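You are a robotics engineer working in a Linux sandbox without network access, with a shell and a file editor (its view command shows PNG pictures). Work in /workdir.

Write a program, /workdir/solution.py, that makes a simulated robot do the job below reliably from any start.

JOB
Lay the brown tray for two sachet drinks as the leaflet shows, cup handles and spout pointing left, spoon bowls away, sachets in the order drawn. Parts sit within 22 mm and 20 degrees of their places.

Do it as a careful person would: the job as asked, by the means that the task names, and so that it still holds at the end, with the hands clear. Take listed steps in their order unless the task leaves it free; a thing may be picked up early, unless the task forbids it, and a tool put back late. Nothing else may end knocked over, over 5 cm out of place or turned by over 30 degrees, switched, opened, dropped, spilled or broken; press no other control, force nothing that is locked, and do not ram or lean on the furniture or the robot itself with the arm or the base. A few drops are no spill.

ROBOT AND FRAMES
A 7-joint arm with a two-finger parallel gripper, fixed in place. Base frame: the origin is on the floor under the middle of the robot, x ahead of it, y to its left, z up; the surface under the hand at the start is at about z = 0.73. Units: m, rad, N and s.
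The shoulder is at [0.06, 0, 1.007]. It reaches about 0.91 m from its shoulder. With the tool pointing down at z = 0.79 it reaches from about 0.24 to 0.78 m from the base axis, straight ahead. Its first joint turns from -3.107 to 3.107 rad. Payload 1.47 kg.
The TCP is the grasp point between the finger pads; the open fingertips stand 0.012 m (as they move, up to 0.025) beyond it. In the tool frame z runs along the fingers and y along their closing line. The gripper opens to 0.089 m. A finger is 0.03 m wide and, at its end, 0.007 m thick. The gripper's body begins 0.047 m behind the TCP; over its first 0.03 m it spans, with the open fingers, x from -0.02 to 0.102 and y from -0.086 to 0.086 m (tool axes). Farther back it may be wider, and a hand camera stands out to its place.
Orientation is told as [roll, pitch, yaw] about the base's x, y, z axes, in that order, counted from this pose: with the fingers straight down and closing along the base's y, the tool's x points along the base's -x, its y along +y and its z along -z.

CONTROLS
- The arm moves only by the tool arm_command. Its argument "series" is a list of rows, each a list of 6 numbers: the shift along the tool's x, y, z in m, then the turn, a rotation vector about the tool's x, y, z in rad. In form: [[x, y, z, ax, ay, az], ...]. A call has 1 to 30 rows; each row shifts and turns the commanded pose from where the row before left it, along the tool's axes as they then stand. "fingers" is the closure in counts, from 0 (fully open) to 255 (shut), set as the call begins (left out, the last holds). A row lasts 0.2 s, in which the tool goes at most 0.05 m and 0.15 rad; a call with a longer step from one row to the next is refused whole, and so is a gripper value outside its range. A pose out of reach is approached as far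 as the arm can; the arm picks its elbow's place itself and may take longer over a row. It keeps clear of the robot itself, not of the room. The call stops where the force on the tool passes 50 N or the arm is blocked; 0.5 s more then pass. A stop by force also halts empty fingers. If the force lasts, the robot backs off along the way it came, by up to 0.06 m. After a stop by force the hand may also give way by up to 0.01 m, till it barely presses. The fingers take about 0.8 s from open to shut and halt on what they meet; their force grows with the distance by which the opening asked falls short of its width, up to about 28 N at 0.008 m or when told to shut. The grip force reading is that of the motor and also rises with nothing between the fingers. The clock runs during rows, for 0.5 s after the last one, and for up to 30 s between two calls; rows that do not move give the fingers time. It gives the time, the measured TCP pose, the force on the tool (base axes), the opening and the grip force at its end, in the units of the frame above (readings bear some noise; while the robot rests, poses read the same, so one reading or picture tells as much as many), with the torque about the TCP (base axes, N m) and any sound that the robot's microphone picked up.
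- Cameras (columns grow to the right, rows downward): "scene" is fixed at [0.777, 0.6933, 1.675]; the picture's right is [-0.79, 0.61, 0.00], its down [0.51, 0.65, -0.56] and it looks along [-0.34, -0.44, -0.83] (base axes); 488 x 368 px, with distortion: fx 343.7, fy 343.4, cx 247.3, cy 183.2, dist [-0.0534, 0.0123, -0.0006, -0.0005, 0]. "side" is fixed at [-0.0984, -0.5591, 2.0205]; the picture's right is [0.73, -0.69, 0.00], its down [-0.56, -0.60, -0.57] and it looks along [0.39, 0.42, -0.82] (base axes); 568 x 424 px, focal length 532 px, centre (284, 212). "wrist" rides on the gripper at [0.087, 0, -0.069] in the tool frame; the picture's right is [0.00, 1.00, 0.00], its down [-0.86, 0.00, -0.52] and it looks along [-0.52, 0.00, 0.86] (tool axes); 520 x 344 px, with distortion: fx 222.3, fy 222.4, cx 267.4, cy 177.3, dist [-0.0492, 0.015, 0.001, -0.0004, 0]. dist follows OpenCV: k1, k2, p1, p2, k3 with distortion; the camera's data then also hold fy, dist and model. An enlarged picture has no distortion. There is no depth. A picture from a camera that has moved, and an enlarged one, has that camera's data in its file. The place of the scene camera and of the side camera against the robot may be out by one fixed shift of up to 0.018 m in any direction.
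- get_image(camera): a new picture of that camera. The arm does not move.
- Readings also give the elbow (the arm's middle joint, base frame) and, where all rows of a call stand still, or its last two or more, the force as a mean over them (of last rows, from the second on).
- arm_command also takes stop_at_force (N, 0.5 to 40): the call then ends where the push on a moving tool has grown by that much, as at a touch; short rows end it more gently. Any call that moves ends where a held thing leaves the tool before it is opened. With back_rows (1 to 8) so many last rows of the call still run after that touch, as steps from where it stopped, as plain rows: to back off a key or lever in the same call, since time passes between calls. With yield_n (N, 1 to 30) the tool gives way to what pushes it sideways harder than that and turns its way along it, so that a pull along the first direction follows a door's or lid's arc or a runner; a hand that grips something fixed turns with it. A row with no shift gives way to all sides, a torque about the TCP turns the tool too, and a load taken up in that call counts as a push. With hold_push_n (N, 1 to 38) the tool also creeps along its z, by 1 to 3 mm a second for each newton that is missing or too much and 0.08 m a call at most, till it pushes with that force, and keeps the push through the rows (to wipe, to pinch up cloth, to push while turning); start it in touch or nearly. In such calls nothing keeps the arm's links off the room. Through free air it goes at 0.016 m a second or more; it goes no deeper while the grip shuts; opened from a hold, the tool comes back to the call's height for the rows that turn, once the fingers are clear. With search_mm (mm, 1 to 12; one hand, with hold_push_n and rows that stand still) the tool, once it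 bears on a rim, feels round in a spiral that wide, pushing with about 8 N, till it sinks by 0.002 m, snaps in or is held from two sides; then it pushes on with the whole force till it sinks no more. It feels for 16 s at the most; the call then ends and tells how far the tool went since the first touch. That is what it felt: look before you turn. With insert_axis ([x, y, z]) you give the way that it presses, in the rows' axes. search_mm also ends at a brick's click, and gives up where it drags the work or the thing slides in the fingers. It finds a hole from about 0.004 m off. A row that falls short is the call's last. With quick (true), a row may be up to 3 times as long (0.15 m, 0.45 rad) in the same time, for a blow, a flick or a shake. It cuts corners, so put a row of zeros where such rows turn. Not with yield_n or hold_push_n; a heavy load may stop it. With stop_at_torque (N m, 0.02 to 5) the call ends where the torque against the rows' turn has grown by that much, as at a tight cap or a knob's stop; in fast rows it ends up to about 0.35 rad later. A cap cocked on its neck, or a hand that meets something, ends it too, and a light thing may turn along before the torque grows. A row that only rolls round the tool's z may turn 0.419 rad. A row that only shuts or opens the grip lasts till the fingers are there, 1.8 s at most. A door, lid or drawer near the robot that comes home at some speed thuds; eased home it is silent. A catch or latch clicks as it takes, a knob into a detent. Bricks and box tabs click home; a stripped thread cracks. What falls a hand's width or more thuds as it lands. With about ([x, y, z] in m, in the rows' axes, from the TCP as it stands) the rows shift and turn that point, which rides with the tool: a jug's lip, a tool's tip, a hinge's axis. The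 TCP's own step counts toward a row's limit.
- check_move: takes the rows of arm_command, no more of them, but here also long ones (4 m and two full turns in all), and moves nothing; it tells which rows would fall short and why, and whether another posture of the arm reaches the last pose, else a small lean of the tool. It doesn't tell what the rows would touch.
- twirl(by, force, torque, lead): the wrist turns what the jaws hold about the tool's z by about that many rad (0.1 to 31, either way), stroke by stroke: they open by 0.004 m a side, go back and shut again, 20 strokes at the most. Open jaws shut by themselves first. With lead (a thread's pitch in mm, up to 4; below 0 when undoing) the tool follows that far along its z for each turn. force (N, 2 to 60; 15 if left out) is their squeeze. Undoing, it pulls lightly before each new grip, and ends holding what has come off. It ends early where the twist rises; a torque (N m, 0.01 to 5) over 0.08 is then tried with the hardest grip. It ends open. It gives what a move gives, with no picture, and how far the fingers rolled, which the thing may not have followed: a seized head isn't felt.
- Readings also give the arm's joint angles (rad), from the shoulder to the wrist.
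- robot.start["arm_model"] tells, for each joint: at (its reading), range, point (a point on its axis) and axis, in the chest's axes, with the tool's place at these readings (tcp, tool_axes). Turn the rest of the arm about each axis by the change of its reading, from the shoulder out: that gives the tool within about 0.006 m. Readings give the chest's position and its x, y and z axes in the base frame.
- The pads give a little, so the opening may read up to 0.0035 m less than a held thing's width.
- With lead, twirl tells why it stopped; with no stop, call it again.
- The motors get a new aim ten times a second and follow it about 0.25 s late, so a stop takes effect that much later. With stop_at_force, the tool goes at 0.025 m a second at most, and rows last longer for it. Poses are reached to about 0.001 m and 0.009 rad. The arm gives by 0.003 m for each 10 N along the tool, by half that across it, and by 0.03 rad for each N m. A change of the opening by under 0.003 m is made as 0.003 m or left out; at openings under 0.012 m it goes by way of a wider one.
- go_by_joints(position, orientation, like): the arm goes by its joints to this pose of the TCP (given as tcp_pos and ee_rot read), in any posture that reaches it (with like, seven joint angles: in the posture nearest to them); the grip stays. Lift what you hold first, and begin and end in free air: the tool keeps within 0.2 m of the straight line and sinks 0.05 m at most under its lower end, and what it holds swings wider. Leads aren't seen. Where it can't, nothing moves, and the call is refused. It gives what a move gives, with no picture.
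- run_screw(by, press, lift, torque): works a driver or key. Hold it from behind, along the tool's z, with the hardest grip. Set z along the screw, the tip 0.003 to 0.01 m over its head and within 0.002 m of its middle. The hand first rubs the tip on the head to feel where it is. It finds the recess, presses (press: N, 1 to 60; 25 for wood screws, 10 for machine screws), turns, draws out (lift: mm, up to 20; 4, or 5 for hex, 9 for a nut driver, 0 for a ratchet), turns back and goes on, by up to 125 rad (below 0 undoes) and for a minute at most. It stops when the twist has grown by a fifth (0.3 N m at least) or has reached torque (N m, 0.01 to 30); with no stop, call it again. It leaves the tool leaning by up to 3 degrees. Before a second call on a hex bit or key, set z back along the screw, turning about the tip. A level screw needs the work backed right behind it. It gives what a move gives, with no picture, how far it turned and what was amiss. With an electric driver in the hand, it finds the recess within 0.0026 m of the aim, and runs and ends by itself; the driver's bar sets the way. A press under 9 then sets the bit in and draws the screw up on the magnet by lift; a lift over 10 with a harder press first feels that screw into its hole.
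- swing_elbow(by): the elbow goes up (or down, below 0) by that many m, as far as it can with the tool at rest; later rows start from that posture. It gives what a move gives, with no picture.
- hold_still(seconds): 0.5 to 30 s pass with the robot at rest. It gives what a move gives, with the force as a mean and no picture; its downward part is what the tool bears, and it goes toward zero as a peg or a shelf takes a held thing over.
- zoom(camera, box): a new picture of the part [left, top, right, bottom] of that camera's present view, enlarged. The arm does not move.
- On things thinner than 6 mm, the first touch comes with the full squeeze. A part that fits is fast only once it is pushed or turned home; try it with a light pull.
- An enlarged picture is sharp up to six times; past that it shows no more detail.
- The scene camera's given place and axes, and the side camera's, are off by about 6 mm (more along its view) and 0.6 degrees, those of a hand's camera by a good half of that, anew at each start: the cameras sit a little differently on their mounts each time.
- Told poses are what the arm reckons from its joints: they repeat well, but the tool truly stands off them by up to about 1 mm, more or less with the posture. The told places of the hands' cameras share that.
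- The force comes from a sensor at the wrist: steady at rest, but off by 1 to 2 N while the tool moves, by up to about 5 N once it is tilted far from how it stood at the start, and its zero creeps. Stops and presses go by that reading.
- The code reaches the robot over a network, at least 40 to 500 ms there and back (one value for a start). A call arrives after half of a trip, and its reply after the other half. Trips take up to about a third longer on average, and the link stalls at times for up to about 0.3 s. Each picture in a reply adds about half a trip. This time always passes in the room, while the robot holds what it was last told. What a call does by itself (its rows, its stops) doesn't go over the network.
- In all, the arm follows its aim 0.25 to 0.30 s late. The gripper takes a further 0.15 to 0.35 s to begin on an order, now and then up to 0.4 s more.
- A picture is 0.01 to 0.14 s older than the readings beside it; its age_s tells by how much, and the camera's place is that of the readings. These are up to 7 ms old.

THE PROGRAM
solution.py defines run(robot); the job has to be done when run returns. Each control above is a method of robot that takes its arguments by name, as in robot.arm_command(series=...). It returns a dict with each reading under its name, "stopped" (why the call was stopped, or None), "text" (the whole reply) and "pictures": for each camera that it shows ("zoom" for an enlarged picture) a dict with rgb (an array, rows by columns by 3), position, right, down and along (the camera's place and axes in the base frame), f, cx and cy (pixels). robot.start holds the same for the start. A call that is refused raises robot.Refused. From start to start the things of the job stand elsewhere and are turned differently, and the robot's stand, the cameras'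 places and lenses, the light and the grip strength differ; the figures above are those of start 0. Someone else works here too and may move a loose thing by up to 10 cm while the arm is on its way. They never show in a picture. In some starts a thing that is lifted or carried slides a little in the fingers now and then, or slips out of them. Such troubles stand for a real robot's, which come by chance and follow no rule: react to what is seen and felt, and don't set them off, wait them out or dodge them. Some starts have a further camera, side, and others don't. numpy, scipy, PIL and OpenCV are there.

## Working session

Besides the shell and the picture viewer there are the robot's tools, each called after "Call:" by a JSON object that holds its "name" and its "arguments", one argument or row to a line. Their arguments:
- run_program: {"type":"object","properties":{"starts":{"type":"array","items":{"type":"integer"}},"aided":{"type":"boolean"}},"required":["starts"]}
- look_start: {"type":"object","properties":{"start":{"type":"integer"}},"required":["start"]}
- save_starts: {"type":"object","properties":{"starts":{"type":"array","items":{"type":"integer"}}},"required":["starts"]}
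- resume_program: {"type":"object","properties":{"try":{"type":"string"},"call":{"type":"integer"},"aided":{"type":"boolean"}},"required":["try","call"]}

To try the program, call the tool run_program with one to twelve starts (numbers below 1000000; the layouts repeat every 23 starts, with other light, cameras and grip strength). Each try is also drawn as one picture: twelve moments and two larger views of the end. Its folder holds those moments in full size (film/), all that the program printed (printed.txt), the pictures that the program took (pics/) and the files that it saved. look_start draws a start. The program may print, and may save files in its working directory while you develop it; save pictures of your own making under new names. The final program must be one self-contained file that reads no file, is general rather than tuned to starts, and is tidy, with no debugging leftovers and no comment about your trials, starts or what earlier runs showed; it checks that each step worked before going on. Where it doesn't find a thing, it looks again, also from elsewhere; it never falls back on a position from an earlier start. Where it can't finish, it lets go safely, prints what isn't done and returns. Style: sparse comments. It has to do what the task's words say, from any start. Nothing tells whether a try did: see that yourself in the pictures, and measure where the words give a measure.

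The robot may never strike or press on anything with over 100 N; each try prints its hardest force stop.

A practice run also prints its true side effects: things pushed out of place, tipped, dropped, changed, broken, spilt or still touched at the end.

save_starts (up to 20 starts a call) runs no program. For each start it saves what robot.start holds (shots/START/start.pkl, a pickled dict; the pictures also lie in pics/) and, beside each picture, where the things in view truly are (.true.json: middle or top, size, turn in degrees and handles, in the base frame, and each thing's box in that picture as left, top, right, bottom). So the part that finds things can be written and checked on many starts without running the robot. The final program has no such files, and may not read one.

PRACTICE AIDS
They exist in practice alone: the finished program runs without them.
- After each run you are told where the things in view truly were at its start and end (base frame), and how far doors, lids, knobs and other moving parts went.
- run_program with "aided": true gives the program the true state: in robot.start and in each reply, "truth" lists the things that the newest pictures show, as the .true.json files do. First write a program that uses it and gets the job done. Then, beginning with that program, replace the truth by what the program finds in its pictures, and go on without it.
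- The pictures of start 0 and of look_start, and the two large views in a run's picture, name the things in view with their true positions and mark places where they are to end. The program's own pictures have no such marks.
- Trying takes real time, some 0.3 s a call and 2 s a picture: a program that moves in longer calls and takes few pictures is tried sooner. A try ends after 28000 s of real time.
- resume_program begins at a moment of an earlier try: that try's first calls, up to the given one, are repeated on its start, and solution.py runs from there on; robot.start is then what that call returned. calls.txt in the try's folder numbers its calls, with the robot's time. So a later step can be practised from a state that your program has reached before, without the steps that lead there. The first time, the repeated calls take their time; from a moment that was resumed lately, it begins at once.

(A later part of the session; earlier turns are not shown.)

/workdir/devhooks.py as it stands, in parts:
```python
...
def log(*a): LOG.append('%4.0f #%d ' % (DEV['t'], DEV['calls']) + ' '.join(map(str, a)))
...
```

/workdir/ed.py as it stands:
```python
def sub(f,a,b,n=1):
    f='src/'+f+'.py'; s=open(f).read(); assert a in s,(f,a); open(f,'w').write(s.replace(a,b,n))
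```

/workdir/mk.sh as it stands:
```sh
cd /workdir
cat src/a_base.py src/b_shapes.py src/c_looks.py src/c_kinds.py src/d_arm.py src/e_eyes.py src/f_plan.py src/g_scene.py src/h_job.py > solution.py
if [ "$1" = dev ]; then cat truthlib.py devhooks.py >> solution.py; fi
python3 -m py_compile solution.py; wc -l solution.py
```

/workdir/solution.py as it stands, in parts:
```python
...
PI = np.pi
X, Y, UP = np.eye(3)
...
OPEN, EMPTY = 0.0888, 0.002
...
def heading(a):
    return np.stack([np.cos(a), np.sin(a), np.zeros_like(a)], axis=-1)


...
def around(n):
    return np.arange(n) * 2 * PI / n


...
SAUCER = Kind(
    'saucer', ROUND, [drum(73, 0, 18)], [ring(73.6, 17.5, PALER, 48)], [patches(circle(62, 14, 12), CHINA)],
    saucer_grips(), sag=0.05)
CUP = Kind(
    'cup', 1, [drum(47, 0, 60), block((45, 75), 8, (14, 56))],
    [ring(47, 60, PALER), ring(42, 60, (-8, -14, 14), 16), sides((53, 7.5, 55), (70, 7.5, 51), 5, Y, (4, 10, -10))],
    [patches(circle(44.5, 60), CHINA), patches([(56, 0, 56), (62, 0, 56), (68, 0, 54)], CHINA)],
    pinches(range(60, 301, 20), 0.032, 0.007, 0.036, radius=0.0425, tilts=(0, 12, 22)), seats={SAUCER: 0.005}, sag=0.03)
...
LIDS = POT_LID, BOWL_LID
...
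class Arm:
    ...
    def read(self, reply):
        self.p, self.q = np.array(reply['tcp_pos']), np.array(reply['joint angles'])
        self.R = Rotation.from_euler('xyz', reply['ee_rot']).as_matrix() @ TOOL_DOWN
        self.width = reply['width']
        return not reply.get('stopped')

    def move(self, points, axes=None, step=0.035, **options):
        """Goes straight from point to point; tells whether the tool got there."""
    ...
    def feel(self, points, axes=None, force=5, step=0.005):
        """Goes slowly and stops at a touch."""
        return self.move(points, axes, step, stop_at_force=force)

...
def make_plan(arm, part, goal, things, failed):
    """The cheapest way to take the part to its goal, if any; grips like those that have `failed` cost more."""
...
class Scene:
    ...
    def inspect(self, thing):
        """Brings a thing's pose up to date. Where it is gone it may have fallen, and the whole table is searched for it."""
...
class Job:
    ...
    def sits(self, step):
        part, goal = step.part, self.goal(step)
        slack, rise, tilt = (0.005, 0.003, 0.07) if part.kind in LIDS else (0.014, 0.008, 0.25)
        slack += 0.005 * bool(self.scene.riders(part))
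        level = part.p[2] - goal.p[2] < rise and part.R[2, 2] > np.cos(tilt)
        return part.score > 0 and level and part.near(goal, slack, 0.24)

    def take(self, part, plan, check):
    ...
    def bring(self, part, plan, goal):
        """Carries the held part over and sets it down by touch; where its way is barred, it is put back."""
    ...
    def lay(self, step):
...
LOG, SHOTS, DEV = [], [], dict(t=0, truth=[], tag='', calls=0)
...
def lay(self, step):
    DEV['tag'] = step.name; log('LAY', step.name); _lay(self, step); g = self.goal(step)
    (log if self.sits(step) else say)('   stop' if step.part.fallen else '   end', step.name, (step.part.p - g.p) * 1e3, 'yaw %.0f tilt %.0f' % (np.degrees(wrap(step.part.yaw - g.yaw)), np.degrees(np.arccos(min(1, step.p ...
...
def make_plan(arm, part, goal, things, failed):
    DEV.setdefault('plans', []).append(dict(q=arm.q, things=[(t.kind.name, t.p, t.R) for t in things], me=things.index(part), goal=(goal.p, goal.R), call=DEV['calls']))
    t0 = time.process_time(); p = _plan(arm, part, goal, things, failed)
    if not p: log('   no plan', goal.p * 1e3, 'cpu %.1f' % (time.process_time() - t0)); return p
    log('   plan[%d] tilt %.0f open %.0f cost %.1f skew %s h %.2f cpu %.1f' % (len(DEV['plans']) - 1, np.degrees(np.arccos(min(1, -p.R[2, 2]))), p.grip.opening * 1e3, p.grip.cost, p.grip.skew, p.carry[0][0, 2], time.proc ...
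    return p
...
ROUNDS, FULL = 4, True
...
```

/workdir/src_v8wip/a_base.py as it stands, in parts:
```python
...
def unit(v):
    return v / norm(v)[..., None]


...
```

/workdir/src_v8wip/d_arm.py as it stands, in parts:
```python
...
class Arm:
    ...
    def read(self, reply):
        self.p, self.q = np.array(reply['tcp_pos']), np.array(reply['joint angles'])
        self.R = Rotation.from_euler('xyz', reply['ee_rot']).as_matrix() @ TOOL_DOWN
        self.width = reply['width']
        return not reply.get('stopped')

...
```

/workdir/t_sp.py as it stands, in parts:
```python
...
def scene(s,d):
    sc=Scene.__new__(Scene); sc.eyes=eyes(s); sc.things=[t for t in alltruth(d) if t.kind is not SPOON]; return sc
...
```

```bash
cd /workdir && sed -n 385,425p runs/054_start809/calls.txt; ls runs/054_start809/pics | tail -40; cat mkd.sh; cat vv.py
```

```text
385 663.9 s go_by_joints
386 664.0 s zoom
387 665.6 s go_by_joints
388 665.7 s zoom
389 668.0 s go_by_joints
390 668.1 s zoom
391 669.9 s go_by_joints
392 670.0 s zoom
393 672.4 s go_by_joints
394 672.5 s zoom
395 674.2 s go_by_joints
396 674.3 s zoom
397 677.1 s arm_command
398 678.5 s go_by_joints
399 684.3 s arm_command
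400 684.4 s zoom
401 686.1 s arm_command
402 688.8 s arm_command
403 693.5 s arm_command
404 695.4 s arm_command
405 697.0 s arm_command
406 698.9 s arm_command
407 699.9 s arm_command
408 701.4 s arm_command
409 703.1 s go_by_joints
410 703.2 s zoom
411 704.8 s go_by_joints
412 704.9 s zoom
413 706.6 s go_by_joints
414 706.7 s zoom
415 709.0 s go_by_joints
416 709.1 s zoom
417 712.0 s go_by_joints
418 712.1 s zoom
419 713.9 s go_by_joints
420 714.0 s zoom
421 716.1 s arm_command
422 718.6 s go_by_joints
423 722.6 s arm_command
424 724.3 s arm_command
425 726.6 s arm_command
553_zoom.json
553_zoom.png
555_zoom.json
555_zoom.png
557_zoom.json
557_zoom.png
559_zoom.json
559_zoom.png
561_zoom.json
561_zoom.png
563_zoom.json
563_zoom.png
565_zoom.json
565_zoom.png
567_zoom.json
567_zoom.png
569_zoom.json
569_zoom.png
571_zoom.json
571_zoom.png
573_zoom.json
573_zoom.png
575_zoom.json
575_zoom.png
577_zoom.json
577_zoom.png
579_zoom.json
579_zoom.png
581_zoom.json
581_zoom.png
583_zoom.json
583_zoom.png
585_zoom.json
585_zoom.png
587_zoom.json
587_zoom.png
590_zoom.json
590_zoom.png
592_zoom.json
592_zoom.png
# usage: sh mkd.sh "{name part: chance}" PTOP NSTEPS
sh mk.sh dev >/dev/null; echo "POOL, PTOP, NSTEPS = $1, $2, ${3:-14}" >> solution.py; cat drops.py >> solution.py; python3 -m py_compile solution.py
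exec(open('rv.py').read())
D=run_(sys.argv[1]); ims=[]
for i in map(int,sys.argv[2:]): ims.append(pic(D['shots'][i])['rgb'])
sheet(ims,3,'v_a.png',420)
```

```bash
cd /workdir && cat ed.py && python3 - <<'E'
from ed import sub
sub('h_job', """            arm.feel(lower, lower_axes, force=18 if part.kind in (SAUCER, CUP) else 7, step=0.003)
""", """            arm.feel(lower, lower_axes, force=18 if part.kind in (SAUCER, CUP) else 7, step=0.003)
            if part.kind in LIDS:
                self.seat(lower[-1])
""")
sub('h_job', """    def lost(self, part, plan):""", """    def seat(self, home):
        \"\"\"A lid that has met the rim is tried a little to each side until it sinks in.\"\"\"
        arm = self.arm
        for shift in 0.0022 * heading(around(7) * 3):
            if arm.width > EMPTY and 0.0015 < arm.p[2] - home[2] < 0.009:
                arm.move([arm.p + 0.004 * UP, home + shift + 0.01 * UP], step=0.005)
                arm.feel([home + shift], step=0.002)

    def lost(self, part, plan):""")
E
cat > lidtest.py <<'E'


# dev only: lids are set down with an offset
LID = dict(off=np.zeros(3))
_goal = Job.goal
def goal(self, step):
    g = _goal(self, step); g.p = g.p + LID['off']; return g
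_seat = Job.seat
def seat(self, home):
    a = self.arm; zs = [a.p[2] - home[2]]; _f = a.feel
    def f(*x, **k):
        r = _f(*x, **k); zs.append(a.p[2] - home[2]); return r
    a.feel = f
    if MODE == 'peck': _seat(self, home)
    elif MODE == 'search' and zs[0] > 0.0015:
        o = a.robot.arm_command(series=[[0] * 6] * 3, hold_push_n=6, search_mm=4, insert_axis=(-UP @ a.R).tolist()); a.read(o); zs.append(a.p[2] - home[2]); say(o['text'][:260])
    del a.feel
    say('   seat', np.array(zs) * 1e3, 'xy', (a.p - home)[:2] * 1e3)
Job.seat = seat
def finish(self):
    rng = np.random.default_rng(int(np.asarray(self.robot.start['pictures']['wrist']['rgb'], dtype=np.int64).sum()))
    by = {s.name: s for s in self.steps}
    for n in ('sugar bowl', 'pot'):
        for _ in range(4):
            with suppress(Trouble):
                if not self.sits(by[n]): self.lay(by[n])
    for n, rounds in (('pot lid', ROUNDS), ('sugar lid', ROUNDS // 2)):
        step = by[n]; part = step.part; DEV['tag'] = n
        for i in range(rounds):
            try:
                self.scene.inspect(step.base); self.scene.inspect(part)
                tb = min((t for t in DEV['truth'] if t.kind is step.base.kind), key=lambda t: 0, default=None)
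                g = _goal(self, step); off = rng.uniform(0.002, 0.0035) * heading(rng.uniform(0, 2 * PI)); g.p = g.p + off
                plan = make_plan(self.arm, part, g, self.scene.things, [])
                self.take(part, plan, False); self.bring(part, plan, g); self.scene.inspect(part)
                t = [t for t in DEV['truth'] if t.kind is part.kind][0]; b = [t for t in DEV['truth'] if t.kind is step.base.kind][0]
                say('RESULT', n, 'off', off[:2] * 1e3, 'true rel', (t.p - b.p) * 1e3, 'tilt', t.tilt, 'base moved', (b.p - step.base.p)[:2] * 1e3, 'sits', self.sits(step), 'seen tilt %.0f' % np.degrees(np.arccos(min(1, part.R[2, 2]))))
            except Trouble as e: say(n, e)
Job.finish = finish
_say = say
def say(*a): (log if str(a[0]).startswith(('  fit', 'SWEEP', '   sound')) else _say)(*a)
E
cat > mkl.sh <<'E'
sh mk.sh dev >/dev/null; echo "ROUNDS, MODE = $1, '$2'" >> solution.py; cat lidtest.py >> solution.py; python3 -m py_compile solution.py
E
sh mkl.sh 10 peck; cat truthlib.py
```

```text
def sub(f,a,b,n=1):
    f='src/'+f+'.py'; s=open(f).read(); assert a in s,(f,a); open(f,'w').write(s.replace(a,b,n))
def from_truth(t):
    x=_ft(t)
    if x: x.tilt=t.get('tilt')
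    return x
def _ft(t):
    n=t['name']; c=np.array(t['centre'],float); yaw=np.radians(t.get('yaw',0)); 
    if 'foot_top_z' not in t: return None
    foot=np.r_[c[:2],t['foot_top_z'][0]]
    if n=='spoon':
        e=np.radians(t['tilt']); 
        if t['tilt']<15: e=0.03
        d=heading(yaw); sg=1 if t['tilt']<90 else -1; el=e if sg>0 else PI-e
        ax=d*np.cos(el)+UP*np.sin(el); nn=sg*(-d*np.sin(el)+UP*np.cos(el))
        return Thing(SPOON,c+0.057*ax+0.002*nn,np.column_stack([ax,np.cross(nn,ax),nn]))
    if n=='serving tray': return Thing(TRAY,foot,rz(yaw+PI/2))
    if n=='leaflet': return Thing(LEAFLET,foot-0.0965*heading(yaw+PI/2),rz(yaw+PI/2))
    if n=='cup': return Thing(CUP,foot-0.0135*heading(yaw),rz(yaw))
    if n=='hot water pot': return Thing(POT,foot-0.0043*heading(yaw),rz(yaw+PI))
    if n.endswith(' sachet') and n.split()[0] in SACHETS:
        s=Thing(SACHETS[n.split()[0]],foot,rz(yaw)); s.flavour=n.split()[0]; return s
    k={'saucer':SAUCER,'sachet rack':RACK,'pot lid':POT_LID,'sugar lid':BOWL_LID,'sugar bowl':BOWL,'spoon pot':BEAKER}.get(n)
    return Thing(k,foot,rz(yaw)) if k else None
```

Call:
{"name": "run_program", "arguments": {
  "starts": [809,701],
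  "aided": true
}}

```text
start 809: the program ran to its end; ended at 878 s after 590 calls; force stops 0; side effects: none; picture: runs/057_start809/film.png
truly, at the start (base frame, m): serving tray middle [0.455, -0.069, 0.74], turned -88.0 degrees; saucer middle [0.303, 0.314, 0.739], turned -101.0 degrees; cup middle [0.476, 0.242, 0.76], turned -18.0 degrees; spoon middle [0.48, 0.369, 0.809], turned -158.0 degrees; saucer middle [0.291, -0.44, 0.739], turned -101.0 degrees; cup middle [0.451, -0.395, 0.76], turned 77.0 degrees; spoon middle [0.482, 0.39, 0.809], turned 139.0 degrees; sachet rack middle [0.56, -0.532, 0.746], turned -171.0 degrees; orange sachet middle [0.646, -0.375, 0.775], turned -90.0 degrees; lemon sachet middle [0.582, -0.375, 0.775], turned -90.0 degrees; berry sachet middle [0.614, -0.375, 0.775], turned -90.0 degrees; hot water pot middle [0.65, 0.363, 0.776], turned 150.0 degrees; pot lid middle [0.284, 0.511, 0.743], turned 62.0 degrees; sugar bowl middle [0.665, -0.505, 0.757], turned -66.0 degrees; sugar lid middle [0.308, -0.593, 0.743], turned -54.0 degrees; spoon pot middle [0.495, 0.379, 0.78], turned -93.0 degrees
truly, at the end (base frame, m): serving tray middle [0.455, -0.069, 0.74], turned -88.0 degrees; saucer middle [0.303, 0.314, 0.739], turned -101.0 degrees; cup middle [0.476, 0.242, 0.76], turned -18.0 degrees; spoon middle [0.48, 0.369, 0.809], turned -158.0 degrees; saucer middle [0.291, -0.44, 0.739], turned -101.0 degrees; cup middle [0.451, -0.395, 0.76], turned 77.0 degrees; spoon middle [0.482, 0.39, 0.809], turned 139.0 degrees; sachet rack middle [0.56, -0.532, 0.746], turned -171.0 degrees; orange sachet middle [0.646, -0.375, 0.775], turned -90.0 degrees; lemon sachet middle [0.582, -0.375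, 0.775], turned -90.0 degrees; berry sachet middle [0.614, -0.375, 0.775], turned -90.0 degrees; hot water pot middle [0.547, -0.096, 0.781], turned -88.0 degrees; pot lid middle [0.547, -0.091, 0.834], turned -1.0 degrees; sugar bowl middle [0.564, -0.222, 0.762], turned -64.0 degrees; sugar lid middle [0.564, -0.221, 0.797], turned -16.0 degrees; leaflet middle [0.746, -0.11, 0.863], turned -94.0 degrees
truly, parts that move: light switch rocker turns from -7 (shut) to 7 (open) degrees: 7 at the start, 7 to 7 on the way, 7 at the end
   seat [3.8 4.3 4.6 3.4 5.3 3.5 4.4 4.2] xy [-2.  -0.9]
RESULT pot lid off [-3.2  0.1] true rel [-4.8  1.7 83. ] tilt 11 base moved [-0.8 -0.8] sits True seen tilt 0
   seat [5.3 5.4 5.3 5.3 5.1 5.2 5.1 4.4] xy [-1.7 -0.9]
RESULT pot lid off [2.8 1.9] true rel [ 0.2  0.7 85. ] tilt 6 base moved [1.1 0.3] sits False seen tilt 6
   seat [-0.1] xy [ 0.3 -0.7]
RESULT pot lid off [-0.5  2.5] true rel [ 0.2  0.7 86. ] tilt 0 base moved [-0.6  1.6] sits True seen tilt 0
   seat [-0.4] xy [-0.1  0. ]
RESULT pot lid off [-1.6 -1.4] true rel [-0.8 -0.3 86. ] tilt 0 base moved [-0.4 -0.8] sits True seen tilt 0
   seat [4.7 4.4 3.6 4.4 4.5 4.  4.6 0.3] xy [-2.9 -0.9]
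RESULT pot lid off [ 2.8 -1.5] true rel [ 0.2  0.7 86. ] tilt 0 base moved [ 0.5 -1.4] sits True seen tilt 0
   seat [0.1] xy [ 0.  -0.2]
RESULT pot lid off [ 1.5 -1.4] true rel [ 0.2 -0.3 86. ] tilt 0 base moved [ 1.5 -0.1] sits True seen tilt 0
   seat [0.3] xy [-0.4  0.9]
RESULT pot lid off [-1.2 -2.7] true rel [-0.8 -2.3 86. ] tilt 0 base moved [-0.3 -0.4] sits True seen tilt 0
   seat [3.3 3.9 0.3] xy [-2.2  1.2]
RESULT pot lid off [ 0.1 -2.7] true rel [-0.8 -1.3 86. ] tilt 0 base moved [-0.4  0.1] sits True seen tilt 0
   seat [4.9 5.3 5.  0.5] xy [ 1.5 -1.9]
RESULT pot lid off [-0.6  2.3] true rel [ 0.2  0.7 86. ] tilt 0 base moved [ 0.4 -0. ] sits True seen tilt 0
   seat [0.] xy [-0.3 -0.4]
RESULT pot lid off [0.8 2. ] true rel [ 0.2  0.7 86. ] tilt 0 base moved [0.1 1.7] sits True seen tilt 0
   seat [3.8 5.  2.3 4.9 4.2 4.4 4.7 3. ] xy [-1.5 -0.6]
RESULT sugar lid off [ 1.7 -2.8] true rel [ 0.  0. 49.] tilt 0 base moved [-0.1 -0.9] sits True seen tilt 0
   seat [0.5] xy [0.4 0.4]
RESULT sugar lid off [ 1.6 -2.4] true rel [ 1.  0. 49.] tilt 0 base moved [ 1.3 -0.9] sits True seen tilt 0
   seat [0.6] xy [ 0.4 -0.1]
RESULT sugar lid off [0.4 2.9] true rel [ 1.  1. 49.] tilt 0 base moved [-0.4  2.6] sits True seen tilt 0
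   seat [5.4 5.2 5.1 0.2] xy [ 2.3 -1.3]
RESULT sugar lid off [0.8 2.2] true rel [ 1.  0. 49.] tilt 0 base moved [1.4 1.4] sits True seen tilt 0
   seat [0.] xy [-0.9  0.5]
RESULT sugar lid off [-0.5  2.7] true rel [ 0.  1. 49.] tilt 0 base moved [-0.8  2.3] sits True seen tilt 0
The tray is laid.
t 878 calls 590 pics 166 cpu 69 real 424

start 701: the program ran to its end; ended at 967 s after 579 calls; force stops 0; side effects: none; picture: runs/057_start701/film.png
truly, at the start (base frame, m): serving tray middle [0.47, -0.06, 0.74], turned -90.0 degrees; saucer middle [0.338, 0.295, 0.739], turned -86.0 degrees; cup middle [0.571, 0.282, 0.76], turned -2.0 degrees; spoon middle [0.529, 0.402, 0.809], turned -177.0 degrees; saucer middle [0.339, -0.412, 0.739], turned -5.0 degrees; cup middle [0.488, -0.374, 0.76], turned 96.0 degrees; spoon middle [0.538, 0.42, 0.809], turned 120.0 degrees; sachet rack middle [0.491, -0.548, 0.746], turned 117.0 degrees; orange sachet middle [0.696, -0.375, 0.775], turned -90.0 degrees; lemon sachet middle [0.632, -0.375, 0.775], turned -90.0 degrees; berry sachet middle [0.664, -0.375, 0.775], turned -90.0 degrees; hot water pot middle [0.704, 0.315, 0.776], turned -75.0 degrees; pot lid middle [0.386, 0.493, 0.743], turned -88.0 degrees; sugar bowl middle [0.676, -0.51, 0.757], turned 6.0 degrees; sugar lid middle [0.326, -0.561, 0.743], turned 56.0 degrees; leaflet middle [0.771, -0.061, 0.863], turned -78.0 degrees
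truly, at the end (base frame, m): serving tray middle [0.47, -0.06, 0.74], turned -90.0 degrees; saucer middle [0.338, 0.295, 0.739], turned -86.0 degrees; cup middle [0.571, 0.282, 0.76], turned -2.0 degrees; spoon middle [0.529, 0.402, 0.809], turned -177.0 degrees; saucer middle [0.339, -0.412, 0.739], turned -5.0 degrees; cup middle [0.488, -0.374, 0.76], turned 96.0 degrees; spoon middle [0.538, 0.42, 0.809], turned 120.0 degrees; sachet rack middle [0.491, -0.548, 0.746], turned 117.0 degrees; orange sachet middle [0.696, -0.375, 0.775], turned -90.0 degrees; lemon sachet middle [0.632, -0.375, 0.775], turned -90.0 degrees; berry sachet middle [0.664, -0.375, 0.775], turned -90.0 degrees; hot water pot middle [0.558, -0.1, 0.781], turned -89.0 degrees; pot lid middle [0.557, -0.098, 0.834], turned -180.0 degrees; sugar bowl middle [0.565, -0.226, 0.762], turned 38.0 degrees; sugar lid middle [0.564, -0.227, 0.797], turned 85.0 degrees; leaflet middle [0.771, -0.061, 0.863], turned -78.0 degrees
truly, parts that move: light switch rocker turns from -7 (shut) to 7 (open) degrees: 7 at the start, 7 to 7 on the way, 7 at the end
   seat [6.5 6.8 6.9 7.1 6.6 6.7 6.8 6.6] xy [-1.9 -0.9]
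RESULT pot lid off [1.4 2.3] true rel [-1.  -2.3 86. ] tilt 0 base moved [1.  3.7] sits True seen tilt 0
   seat [3.6 4.  4.3 2.9 4.6 3.3 4.9 3.8] xy [-1.4 -0.6]
RESULT pot lid off [-2.4  1.3] true rel [-3.9  0.7 82. ] tilt 9 base moved [0.9 0.6] sits True seen tilt 0
   seat [3.8 2.3 3.6 2.6 4.5 4.6 1.1] xy [1.5 1.7]
RESULT pot lid off [-2.9 -0.6] true rel [ 1.1  0.7 86. ] tilt 0 base moved [-3.3  0.6] sits True seen tilt 0
   seat [5.2 5.5 5.5 5.5 5.5 0.6] xy [-0.4 -1.9]
RESULT pot lid off [ 3.3 -0.4] true rel [ 2.  -0.3 86. ] tilt 0 base moved [ 1.1 -1.3] sits True seen tilt 0
   seat [-0.5] xy [-0.  -0.2]
RESULT pot lid off [-0.7 -2.2] true rel [-0.9 -2.3 86. ] tilt 0 base moved [ 0.4 -0.2] sits True seen tilt 0
   seat [0.4] xy [-0.5 -0.2]
RESULT pot lid off [2.2 1.3] true rel [ 1.1 -0.3 86. ] tilt 0 base moved [1. 2.] sits True seen tilt 0
   seat [-0.1] xy [0.2 0.3]
RESULT pot lid off [ 1.6 -2.7] true rel [ 0.1 -2.3 86. ] tilt 0 base moved [ 0.9 -0.4] sits True seen tilt 0
   seat [5.4 5.4 5.3 5.5 5.2 5.2 5.3 5.3] xy [-1.8 -1.2]
RESULT pot lid off [ 2.1 -0. ] true rel [-0.9 -2.3 86. ] tilt 0 base moved [1.3 1.2] sits True seen tilt 0
   seat [6.  6.2 5.9 6.4 5.6 6.3 5.4 6.1] xy [-2.  -0.9]
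RESULT pot lid off [-2.1 -2.4] true rel [-3.8 -4.3 82. ] tilt 11 base moved [1.3 1.8] sits False seen tilt 13
   seat [1.4] xy [0.4 0.7]
RESULT pot lid off [-0.2 -2.2] true rel [-0.9 -2.3 86. ] tilt 0 base moved [0.9 0.3] sits True seen tilt 0
   seat [0.] xy [-0.   0.5]
RESULT sugar lid off [2.8 1.1] true rel [ 1.  1. 49.] tilt 0 base moved [2.1 0.6] sits True seen tilt 0
   seat [0.7] xy [0.2 0.2]
RESULT sugar lid off [1.4 1.8] true rel [ 1.  1. 49.] tilt 0 base moved [-0.1  1.7] sits True seen tilt 0
   seat [0.6] xy [ 0.  -0.4]
RESULT sugar lid off [-1.6 -1.7] true rel [-1. -1. 49.] tilt 0 base moved [-0.6 -1.1] sits True seen tilt 0
   seat [0.7] xy [-0.3  0.5]
RESULT sugar lid off [1.6 2.2] true rel [ 0.  1. 49.] tilt 0 base moved [0.9 1.8] sits True seen tilt 0
   seat [0.2] xy [ 0.  -0.1]
RESULT sugar lid off [-3.1 -1.2] true rel [-1. -1. 49.] tilt 0 base moved [-1.1 -0.7] sits True seen tilt 0
The tray is laid.
t 967 calls 579 pics 157 cpu 53 real 428
```

```bash
cd /workdir && sh mkl.sh 10 search
```

```text
(no output)
```

Call:
{"name": "run_program", "arguments": {
  "starts": [809,701],
  "aided": true
}}

```text
start 809: the program ran to its end; ended at 892 s after 529 calls; force stops 0; side effects: none; picture: runs/058_start809/film.png
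truly, at the start (base frame, m): serving tray middle [0.455, -0.069, 0.74], turned -88.0 degrees; saucer middle [0.303, 0.314, 0.739], turned -101.0 degrees; cup middle [0.476, 0.242, 0.76], turned -18.0 degrees; spoon middle [0.48, 0.369, 0.809], turned -158.0 degrees; saucer middle [0.291, -0.44, 0.739], turned -101.0 degrees; cup middle [0.451, -0.395, 0.76], turned 77.0 degrees; spoon middle [0.482, 0.39, 0.809], turned 139.0 degrees; sachet rack middle [0.56, -0.532, 0.746], turned -171.0 degrees; orange sachet middle [0.646, -0.375, 0.775], turned -90.0 degrees; lemon sachet middle [0.582, -0.375, 0.775], turned -90.0 degrees; berry sachet middle [0.614, -0.375, 0.775], turned -90.0 degrees; hot water pot middle [0.65, 0.363, 0.776], turned 150.0 degrees; pot lid middle [0.284, 0.511, 0.743], turned 62.0 degrees; sugar bowl middle [0.665, -0.505, 0.757], turned -66.0 degrees; sugar lid middle [0.308, -0.593, 0.743], turned -54.0 degrees; spoon pot middle [0.495, 0.379, 0.78], turned -93.0 degrees
truly, at the end (base frame, m): serving tray middle [0.456, -0.069, 0.74], turned -88.0 degrees; saucer middle [0.303, 0.314, 0.739], turned -101.0 degrees; cup middle [0.476, 0.242, 0.76], turned -18.0 degrees; spoon middle [0.48, 0.369, 0.809], turned -158.0 degrees; saucer middle [0.291, -0.44, 0.739], turned -101.0 degrees; cup middle [0.451, -0.395, 0.76], turned 77.0 degrees; spoon middle [0.482, 0.39, 0.809], turned 139.0 degrees; sachet rack middle [0.56, -0.532, 0.746], turned -171.0 degrees; orange sachet middle [0.646, -0.375, 0.775], turned -90.0 degrees; lemon sachet middle [0.582, -0.375, 0.775], turned -90.0 degrees; berry sachet middle [0.614, -0.375, 0.775], turned -90.0 degrees; hot water pot middle [0.549, -0.098, 0.781], turned -92.0 degrees; pot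 lid middle [0.549, -0.093, 0.834], turned 2.0 degrees; sugar bowl middle [0.564, -0.227, 0.762], turned -64.0 degrees; sugar lid middle [0.565, -0.226, 0.797], turned -15.0 degrees; leaflet middle [0.746, -0.11, 0.863], turned -94.0 degrees
truly, parts that move: light switch rocker turns from -7 (shut) to 7 (open) degrees: 7 at the start, 7 to 7 on the way, 7 at the end
, 0.82
   seat [5.  0.2] xy [-1.4 -4.6]
RESULT pot lid off [ 0.1 -2.7] true rel [-1.2 -2.3 86. ] tilt 0 base moved [-0.5 -4.2] sits False seen tilt 0
   seat [0.4] xy [ 0.1 -0.2]
RESULT pot lid off [-0.6  2.3] true rel [-0.1  1.7 86. ] tilt 0 base moved [-0.3  1.4] sits True seen tilt 0
t: 686.1
tcp_pos: [0.5493, -0.093, 0.8582]
ee_rot: [0.01, -0.002, 2.91]
wrist_force: [-0.5, 0.0, 0.7]
mean force: [-1.16, 0.16, 5.0]
wrist_torque: [0.02, -0.03, 0.02]
width: 0.0148
gripper_force: 27.7
joint angles: [-0.162, 0.23, -0.023, 2.084, -0.007, 0.829, 
   seat [ 4.3 -1.3] xy [-1.4 -0.3]
RESULT pot lid off [0.8 2. ] true rel [-0.2  0.7 86. ] tilt 0 base moved [-0.7  1.1] sits True seen tilt 0
   seat [-0.2] xy [-0.1  0.3]
RESULT sugar lid off [ 1.7 -2.8] true rel [ 1. -1. 49.] tilt 0 base moved [ 1.9 -1.2] sits True seen tilt 0
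t: 774.2
tcp_pos: [0.5613, -0.237, 0.8222]
ee_rot: [-0.002, 0.014, 2.643]
wrist_force: [-1.3, -3.1, 6.6]
mean force: [-0.71, 0.45, 5.45]
wrist_torque: [-0.13, -0.03, 0.0]
width: 0.0148
gripper_force: 27.9
joint angles: [-0.428, 0.447, -0.014, 1.887, 0.01, 0.79
   seat [ 5.2 -0.3] xy [-1.5 -1.1]
RESULT sugar lid off [ 1.6 -2.4] true rel [-1.  1. 49.] tilt 0 base moved [ 2.9 -4.5] sits True seen tilt 0
t: 810.8
tcp_pos: [0.5634, -0.2345, 0.8213]
ee_rot: [0.016, 0.007, 2.644]
wrist_force: [-0.6, -0.1, 0.7]
mean force: [-1.18, 0.58, 5.15]
wrist_torque: [0.01, -0.05, 0.02]
width: 0.0148
gripper_force: 27.9
joint angles: [-0.408, 0.456, -0.026, 1.873, -0.007, 0.
   seat [ 4.4 -1.2] xy [-1.2 -0.7]
RESULT sugar lid off [0.4 2.9] true rel [ 1. -1. 49.] tilt 0 base moved [-2.2  3.6] sits True seen tilt 0
t: 848.2
tcp_pos: [0.5628, -0.2305, 0.8223]
ee_rot: [0.002, 0.003, 2.641]
wrist_force: [-0.5, 0.5, 0.8]
mean force: [-1.06, 0.7, 4.63]
wrist_torque: [-0.02, 0.0, 0.01]
width: 0.0148
gripper_force: 27.2
joint angles: [-0.415, 0.449, -0.016, 1.88, 0.007, 0.81, 0
   seat [ 5.6 -0.2] xy [-2.  -0.4]
RESULT sugar lid off [0.8 2.2] true rel [ 0. -1. 49.] tilt 0 base moved [-1.1  3.3] sits True seen tilt 0
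t: 884.9
tcp_pos: [0.5653, -0.227, 0.8219]
ee_rot: [0.007, 0.006, 2.649]
wrist_force: [-0.8, 0.0, 0.7]
mean force: [-1.31, 0.29, 4.62]
wrist_torque: [-0.01, -0.05, 0.01]
width: 0.0148
gripper_force: 28.0
joint angles: [-0.405, 0.45, -0.016, 1.88, 0.002, 0.808,
   seat [ 4.9 -0.6] xy [ 1.6 -1.2]
RESULT sugar lid off [-0.5  2.7] true rel [ 1.  1. 49.] tilt 0 base moved [-0.2  1.5] sits True seen tilt 0
The tray is laid.
t 892 calls 529 pics 166 cpu 67 real 427

start 701: the program ran to its end; ended at 1011 s after 546 calls; force stops 0; side effects: none; picture: runs/058_start701/film.png
truly, at the start (base frame, m): serving tray middle [0.47, -0.06, 0.74], turned -90.0 degrees; saucer middle [0.338, 0.295, 0.739], turned -86.0 degrees; cup middle [0.571, 0.282, 0.76], turned -2.0 degrees; spoon middle [0.529, 0.402, 0.809], turned -177.0 degrees; saucer middle [0.339, -0.412, 0.739], turned -5.0 degrees; cup middle [0.488, -0.374, 0.76], turned 96.0 degrees; spoon middle [0.538, 0.42, 0.809], turned 120.0 degrees; sachet rack middle [0.491, -0.548, 0.746], turned 117.0 degrees; orange sachet middle [0.696, -0.375, 0.775], turned -90.0 degrees; lemon sachet middle [0.632, -0.375, 0.775], turned -90.0 degrees; berry sachet middle [0.664, -0.375, 0.775], turned -90.0 degrees; hot water pot middle [0.704, 0.315, 0.776], turned -75.0 degrees; pot lid middle [0.386, 0.493, 0.743], turned -88.0 degrees; sugar bowl middle [0.676, -0.51, 0.757], turned 6.0 degrees; sugar lid middle [0.326, -0.561, 0.743], turned 56.0 degrees; leaflet middle [0.771, -0.061, 0.863], turned -78.0 degrees
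truly, at the end (base frame, m): serving tray middle [0.47, -0.06, 0.74], turned -90.0 degrees; saucer middle [0.338, 0.295, 0.739], turned -86.0 degrees; cup middle [0.571, 0.282, 0.76], turned -2.0 degrees; spoon middle [0.529, 0.402, 0.809], turned -177.0 degrees; saucer middle [0.339, -0.412, 0.739], turned -5.0 degrees; cup middle [0.488, -0.374, 0.76], turned 96.0 degrees; spoon middle [0.538, 0.42, 0.809], turned 120.0 degrees; sachet rack middle [0.491, -0.548, 0.746], turned 117.0 degrees; orange sachet middle [0.696, -0.375, 0.775], turned -90.0 degrees; lemon sachet middle [0.632, -0.375, 0.775], turned -90.0 degrees; berry sachet middle [0.664, -0.375, 0.775], turned -90.0 degrees; hot water pot middle [0.555, -0.098, 0.781], turned -92.0 degrees; pot lid middle [0.553, -0.094, 0.834], turned -170.0 degrees; sugar bowl middle [0.569, -0.225, 0.762], turned 1.0 degrees; sugar lid middle [0.567, -0.226, 0.797], turned 93.0 degrees; leaflet middle [0.771, -0.061, 0.863], turned -78.0 degrees
truly, parts that move: light switch rocker turns from -7 (shut) to 7 (open) degrees: 7 at the start, 7 to 7 on the way, 7 at the end
sits True seen tilt 0
t: 498.6
tcp_pos: [0.5581, -0.0952, 0.8629]
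ee_rot: [0.002, 0.007, 2.851]
wrist_force: [-0.2, 0.4, 5.0]
mean force: [-0.76, -0.16, 5.74]
wrist_torque: [-0.03, -0.11, 0.05]
width: 0.0147
gripper_force: 27.5
joint angles: [-0.166, 0.244, -0.024, 2.053, 0.005, 0.
   seat [4.5 3.4] xy [ 0.7 -1. ]
RESULT pot lid off [ 3.3 -0.4] true rel [ 2.8 -2.3 83. ] tilt 8 base moved [1.  1.1] sits False seen tilt 6
t: 595.8
tcp_pos: [0.5536, -0.0948, 0.8611]
ee_rot: [-0.002, 0.003, 2.862]
wrist_force: [-3.0, -0.5, 6.2]
mean force: [-0.67, 0.04, 5.61]
wrist_torque: [0.01, -0.03, 0.01]
width: 0.0147
gripper_force: 28.1
joint angles: [-0.171, 0.236, -0.019, 2.07, 0.007, 0.8
   seat [2.3 1.6] xy [0.3 0.7]
RESULT pot lid off [-0.7 -2.2] true rel [-2.1 -0.3 86. ] tilt 0 base moved [ 1.1 -1.4] sits True seen tilt 0
   seat [0.3] xy [-0.1 -0.9]
RESULT pot lid off [2.2 1.3] true rel [ 0.9 -0.3 86. ] tilt 0 base moved [1.  0.5] sits True seen tilt 0
   seat [0.1] xy [0.2 1. ]
RESULT pot lid off [ 1.6 -2.7] true rel [ 1.9 -0.3 86. ] tilt 0 base moved [ 0.4 -1.5] sits True seen tilt 0
   seat [0.2] xy [-0.4  0.7]
RESULT pot lid off [ 2.1 -0. ] true rel [ 0.9  0.7 86. ] tilt 0 base moved [1.4 0. ] sits True seen tilt 0
   seat [0.4] xy [0.8 0.1]
RESULT pot lid off [-2.1 -2.4] true rel [-2.1 -0.3 86. ] tilt 0 base moved [ 0.1 -1.3] sits True seen tilt 0
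   seat [0.1] xy [-0.1  0. ]
RESULT pot lid off [-0.2 -2.2] true rel [-2.2 -0.3 86. ] tilt 0 base moved [ 0.3 -0.5] sits True seen tilt 0
t: 847.9
tcp_pos: [0.5684, -0.2277, 0.8262]
ee_rot: [-0.002, -0.001, 2.601]
wrist_force: [-2.0, 0.4, 5.4]
mean force: [-1.42, 0.26, 5.27]
wrist_torque: [-0.09, -0.12, 0.0]
width: 0.0147
gripper_force: 28.0
joint angles: [-0.595, 0.464, 0.194, 1.854, -0.113, 0.
   seat [3.9 3.7] xy [ 1.3 -0.5]
RESULT sugar lid off [2.8 1.1] true rel [ 2.  0. 49.] tilt 0 base moved [2.7 0.4] sits True seen tilt 0
   seat [0.5] xy [-0.8  0.3]
RESULT sugar lid off [1.4 1.8] true rel [ 1.  1. 49.] tilt 0 base moved [-0.1  0.5] sits True seen tilt 0
   seat [0.4] xy [0.4 0.2]
RESULT sugar lid off [-1.6 -1.7] true rel [ 0.  0. 49.] tilt 0 base moved [-0.9 -1.5] sits True seen tilt 0
   seat [0.] xy [-0.3 -0.2]
RESULT sugar lid off [1.6 2.2] true rel [ 1.  1. 49.] tilt 0 base moved [1.  1.6] sits True seen tilt 0
   seat [0.9] xy [0.6 0.3]
RESULT sugar lid off [-3.1 -1.2] true rel [-2. -1. 49.] tilt 0 base moved [-0.4 -0.7] sits True seen tilt 0
The tray is laid.
t 1011 calls 546 pics 173 cpu 77 real 448
```

```bash
cd /workdir && for r in 058_start809 058_start701; do grep -E "seat|RESULT" runs/$r/log.txt | cut -c1-150; echo; done
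```

```text
 276 #172    seat [ 3.8 -0.9] xy [0.7 3.1]
 284 #179 RESULT pot lid off [-3.2  0.1] true rel [-1.9 -1.3 86. ] tilt 0 base moved [-2.6  3.3] sits False seen tilt 0
 312 #196    seat [ 3.9 -1.4] xy [-2.  -1.1]
 319 #203 RESULT pot lid off [2.8 1.9] true rel [ 0.1  0.7 86. ] tilt 0 base moved [0.8 0.6] sits True seen tilt 0
 354 #220    seat [ 4.4 -1.1] xy [ 4.5 -1.5]
 361 #227 RESULT pot lid off [-0.5  2.5] true rel [ 1.1  0.7 86. ] tilt 0 base moved [3.8 1. ] sits False seen tilt 0
 387 #243    seat [1.1] xy [ 0.5 -0.2]
 395 #250 RESULT pot lid off [-1.6 -1.4] true rel [-1.9 -0.3 86. ] tilt 0 base moved [-0.6 -0.1] sits True seen tilt 0
 440 #267    seat [4.3 3.8] xy [-2.1 -2.6]
 476 #292 RESULT pot lid off [ 2.8 -1.5] true rel [ 3.  -0.3 84. ] tilt 8 base moved [-1.9 -3.5] sits False seen tilt 6
 525 #309    seat [2.  1.2] xy [0.9 0.8]
 533 #316 RESULT pot lid off [ 1.5 -1.4] true rel [-1.  -2.3 86. ] tilt 0 base moved [2.5 2. ] sits True seen tilt 0
 561 #332    seat [0.5] xy [ 0.4 -0. ]
 569 #339 RESULT pot lid off [-1.2 -2.7] true rel [ 0.  -2.3 86. ] tilt 0 base moved [-0.5  0.8] sits True seen tilt 0
 612 #356    seat [5.  0.2] xy [-1.4 -4.6]
 620 #363 RESULT pot lid off [ 0.1 -2.7] true rel [-1.2 -2.3 86. ] tilt 0 base moved [-0.5 -4.2] sits False seen tilt 0
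 647 #379    seat [0.4] xy [ 0.1 -0.2]
 655 #386 RESULT pot lid off [-0.6  2.3] true rel [-0.1  1.7 86. ] tilt 0 base moved [-0.3  1.4] sits True seen tilt 0
 686 #403    seat [ 4.3 -1.3] xy [-1.4 -0.3]
 694 #410 RESULT pot lid off [0.8 2. ] true rel [-0.2  0.7 86. ] tilt 0 base moved [-0.7  1.1] sits True seen tilt 0
 724 #426    seat [-0.2] xy [-0.1  0.3]
 731 #433 RESULT sugar lid off [ 1.7 -2.8] true rel [ 1. -1. 49.] tilt 0 base moved [ 1.9 -1.2] sits True seen tilt 0
 774 #450    seat [ 5.2 -0.3] xy [-1.5 -1.1]
 782 #457 RESULT sugar lid off [ 1.6 -2.4] true rel [-1.  1. 49.] tilt 0 base moved [ 2.9 -4.5] sits True seen tilt 0
 811 #474    seat [ 4.4 -1.2] xy [-1.2 -0.7]
 818 #481 RESULT sugar lid off [0.4 2.9] true rel [ 1. -1. 49.] tilt 0 base moved [-2.2  3.6] sits True seen tilt 0
 848 #498    seat [ 5.6 -0.2] xy [-2.  -0.4]
 855 #505 RESULT sugar lid off [0.8 2.2] true rel [ 0. -1. 49.] tilt 0 base moved [-1.1  3.3] sits True seen tilt 0
 885 #522    seat [ 4.9 -0.6] xy [ 1.6 -1.2]
 892 #529 RESULT sugar lid off [-0.5  2.7] true rel [ 1.  1. 49.] tilt 0 base moved [-0.2  1.5] sits True seen tilt 0

 353 #195    seat [0.1] xy [ 0.4 -0.2]
 362 #202 RESULT pot lid off [1.4 2.3] true rel [ 1.1  0.7 86. ] tilt 0 base moved [1.3 1. ] sits True seen tilt 0
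 407 #219    seat [ 4.4 -0.2] xy [-1.6  3.8]
 415 #226 RESULT pot lid off [-2.4  1.3] true rel [-1.1 -1.3 86. ] tilt 0 base moved [-3.   5.7] sits False seen tilt 0
 444 #242    seat [0.1] xy [ 0.4 -0.1]
 452 #249 RESULT pot lid off [-2.9 -0.6] true rel [-1.  -1.3 86. ] tilt 0 base moved [-0.9  0.9] sits True seen tilt 0
 499 #266    seat [4.5 3.4] xy [ 0.7 -1. ]
 543 #291 RESULT pot lid off [ 3.3 -0.4] true rel [ 2.8 -2.3 83. ] tilt 8 base moved [1.  1.1] sits False seen tilt 6
 596 #308    seat [2.3 1.6] xy [0.3 0.7]
 605 #315 RESULT pot lid off [-0.7 -2.2] true rel [-2.1 -0.3 86. ] tilt 0 base moved [ 1.1 -1.4] sits True seen tilt 0
 635 #331    seat [0.3] xy [-0.1 -0.9]
 643 #338 RESULT pot lid off [2.2 1.3] true rel [ 0.9 -0.3 86. ] tilt 0 base moved [1.  0.5] sits True seen tilt 0
 673 #354    seat [0.1] xy [0.2 1. ]
 682 #361 RESULT pot lid off [ 1.6 -2.7] true rel [ 1.9 -0.3 86. ] tilt 0 base moved [ 0.4 -1.5] sits True seen tilt 0
 712 #377    seat [0.2] xy [-0.4  0.7]
 720 #384 RESULT pot lid off [ 2.1 -0. ] true rel [ 0.9  0.7 86. ] tilt 0 base moved [1.4 0. ] sits True seen tilt 0
 749 #400    seat [0.4] xy [0.8 0.1]
 757 #407 RESULT pot lid off [-2.1 -2.4] true rel [-2.1 -0.3 86. ] tilt 0 base moved [ 0.1 -1.3] sits True seen tilt 0
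 787 #423    seat [0.1] xy [-0.1  0. ]
 796 #430 RESULT pot lid off [-0.2 -2.2] true rel [-2.2 -0.3 86. ] tilt 0 base moved [ 0.3 -0.5] sits True seen tilt 0
 848 #447    seat [3.9 3.7] xy [ 1.3 -0.5]
 857 #454 RESULT sugar lid off [2.8 1.1] true rel [ 2.  0. 49.] tilt 0 base moved [2.7 0.4] sits True seen tilt 0
 888 #470    seat [0.5] xy [-0.8  0.3]
 897 #477 RESULT sugar lid off [1.4 1.8] true rel [ 1.  1. 49.] tilt 0 base moved [-0.1  0.5] sits True seen tilt 0
 927 #493    seat [0.4] xy [0.4 0.2]
 935 #500 RESULT sugar lid off [-1.6 -1.7] true rel [ 0.  0. 49.] tilt 0 base moved [-0.9 -1.5] sits True seen tilt 0
 964 #516    seat [0.] xy [-0.3 -0.2]
 973 #523 RESULT sugar lid off [1.6 2.2] true rel [ 1.  1. 49.] tilt 0 base moved [1.  1.6] sits True seen tilt 0
1002 #539    seat [0.9] xy [0.6 0.3]
1011 #546 RESULT sugar lid off [-3.1 -1.2] true rel [-2. -1. 49.] tilt 0 base moved [-0.4 -0.7] sits True seen tilt 0
```

```bash
cd /workdir && python3 - <<'E'
from ed import sub
sub('d_arm', """        self.width = reply['width']
""", """        self.width, self.torque = reply['width'], np.array(reply['wrist_torque'])
""")
sub('h_job', """        \"\"\"A lid that has met the rim is tried a little to each side until it sinks in.\"\"\"
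        arm = self.arm
        for shift in 0.0022 * heading(around(7) * 3):
            if arm.width > EMPTY and 0.0015 < arm.p[2] - home[2] < 0.009:
                arm.move([arm.p + 0.004 * UP, home + shift + 0.01 * UP], step=0.005)
                arm.feel([home + shift], step=0.002)
""", """        \"\"\"Where a lid meets the rim, the torque tells on which side; it is tried farther from there until it sinks in.\"\"\"
        arm = self.arm
        for _ in range(5):
            if arm.width > EMPTY and 0.0015 < arm.p[2] - home[2] < 0.009:
                pressing = arm.torque
                arm.move([home + 0.012 * UP], step=0.005)
                home = home + 0.0015 * unit(np.cross(pressing - arm.torque, UP) + 1e-9 * X)
                arm.move([home + 0.012 * UP])
                arm.feel([home], force=7, step=0.003)
""")
s=open('lidtest.py').read()
s=s.replace("r = _f(*x, **k); zs.append(a.p[2] - home[2]); return r","r = _f(*x, **k); zs.append(a.p[2] - home[2]); log('    peck', (a.p - home) * 1e3, 'tq', a.torque * 1e3); return r")
s=s.replace("    a.feel = f\n","    a.feel = f; log('    first', (a.p - home) * 1e3, 'tq', a.torque * 1e3)\n")
s=s.replace("rng.uniform(0.002, 0.0035)","rng.uniform(0.0025, 0.004)")
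open('lidtest.py','w').write(s)
E
sh mkl.sh 10 peck
```

```text
(no output)
```

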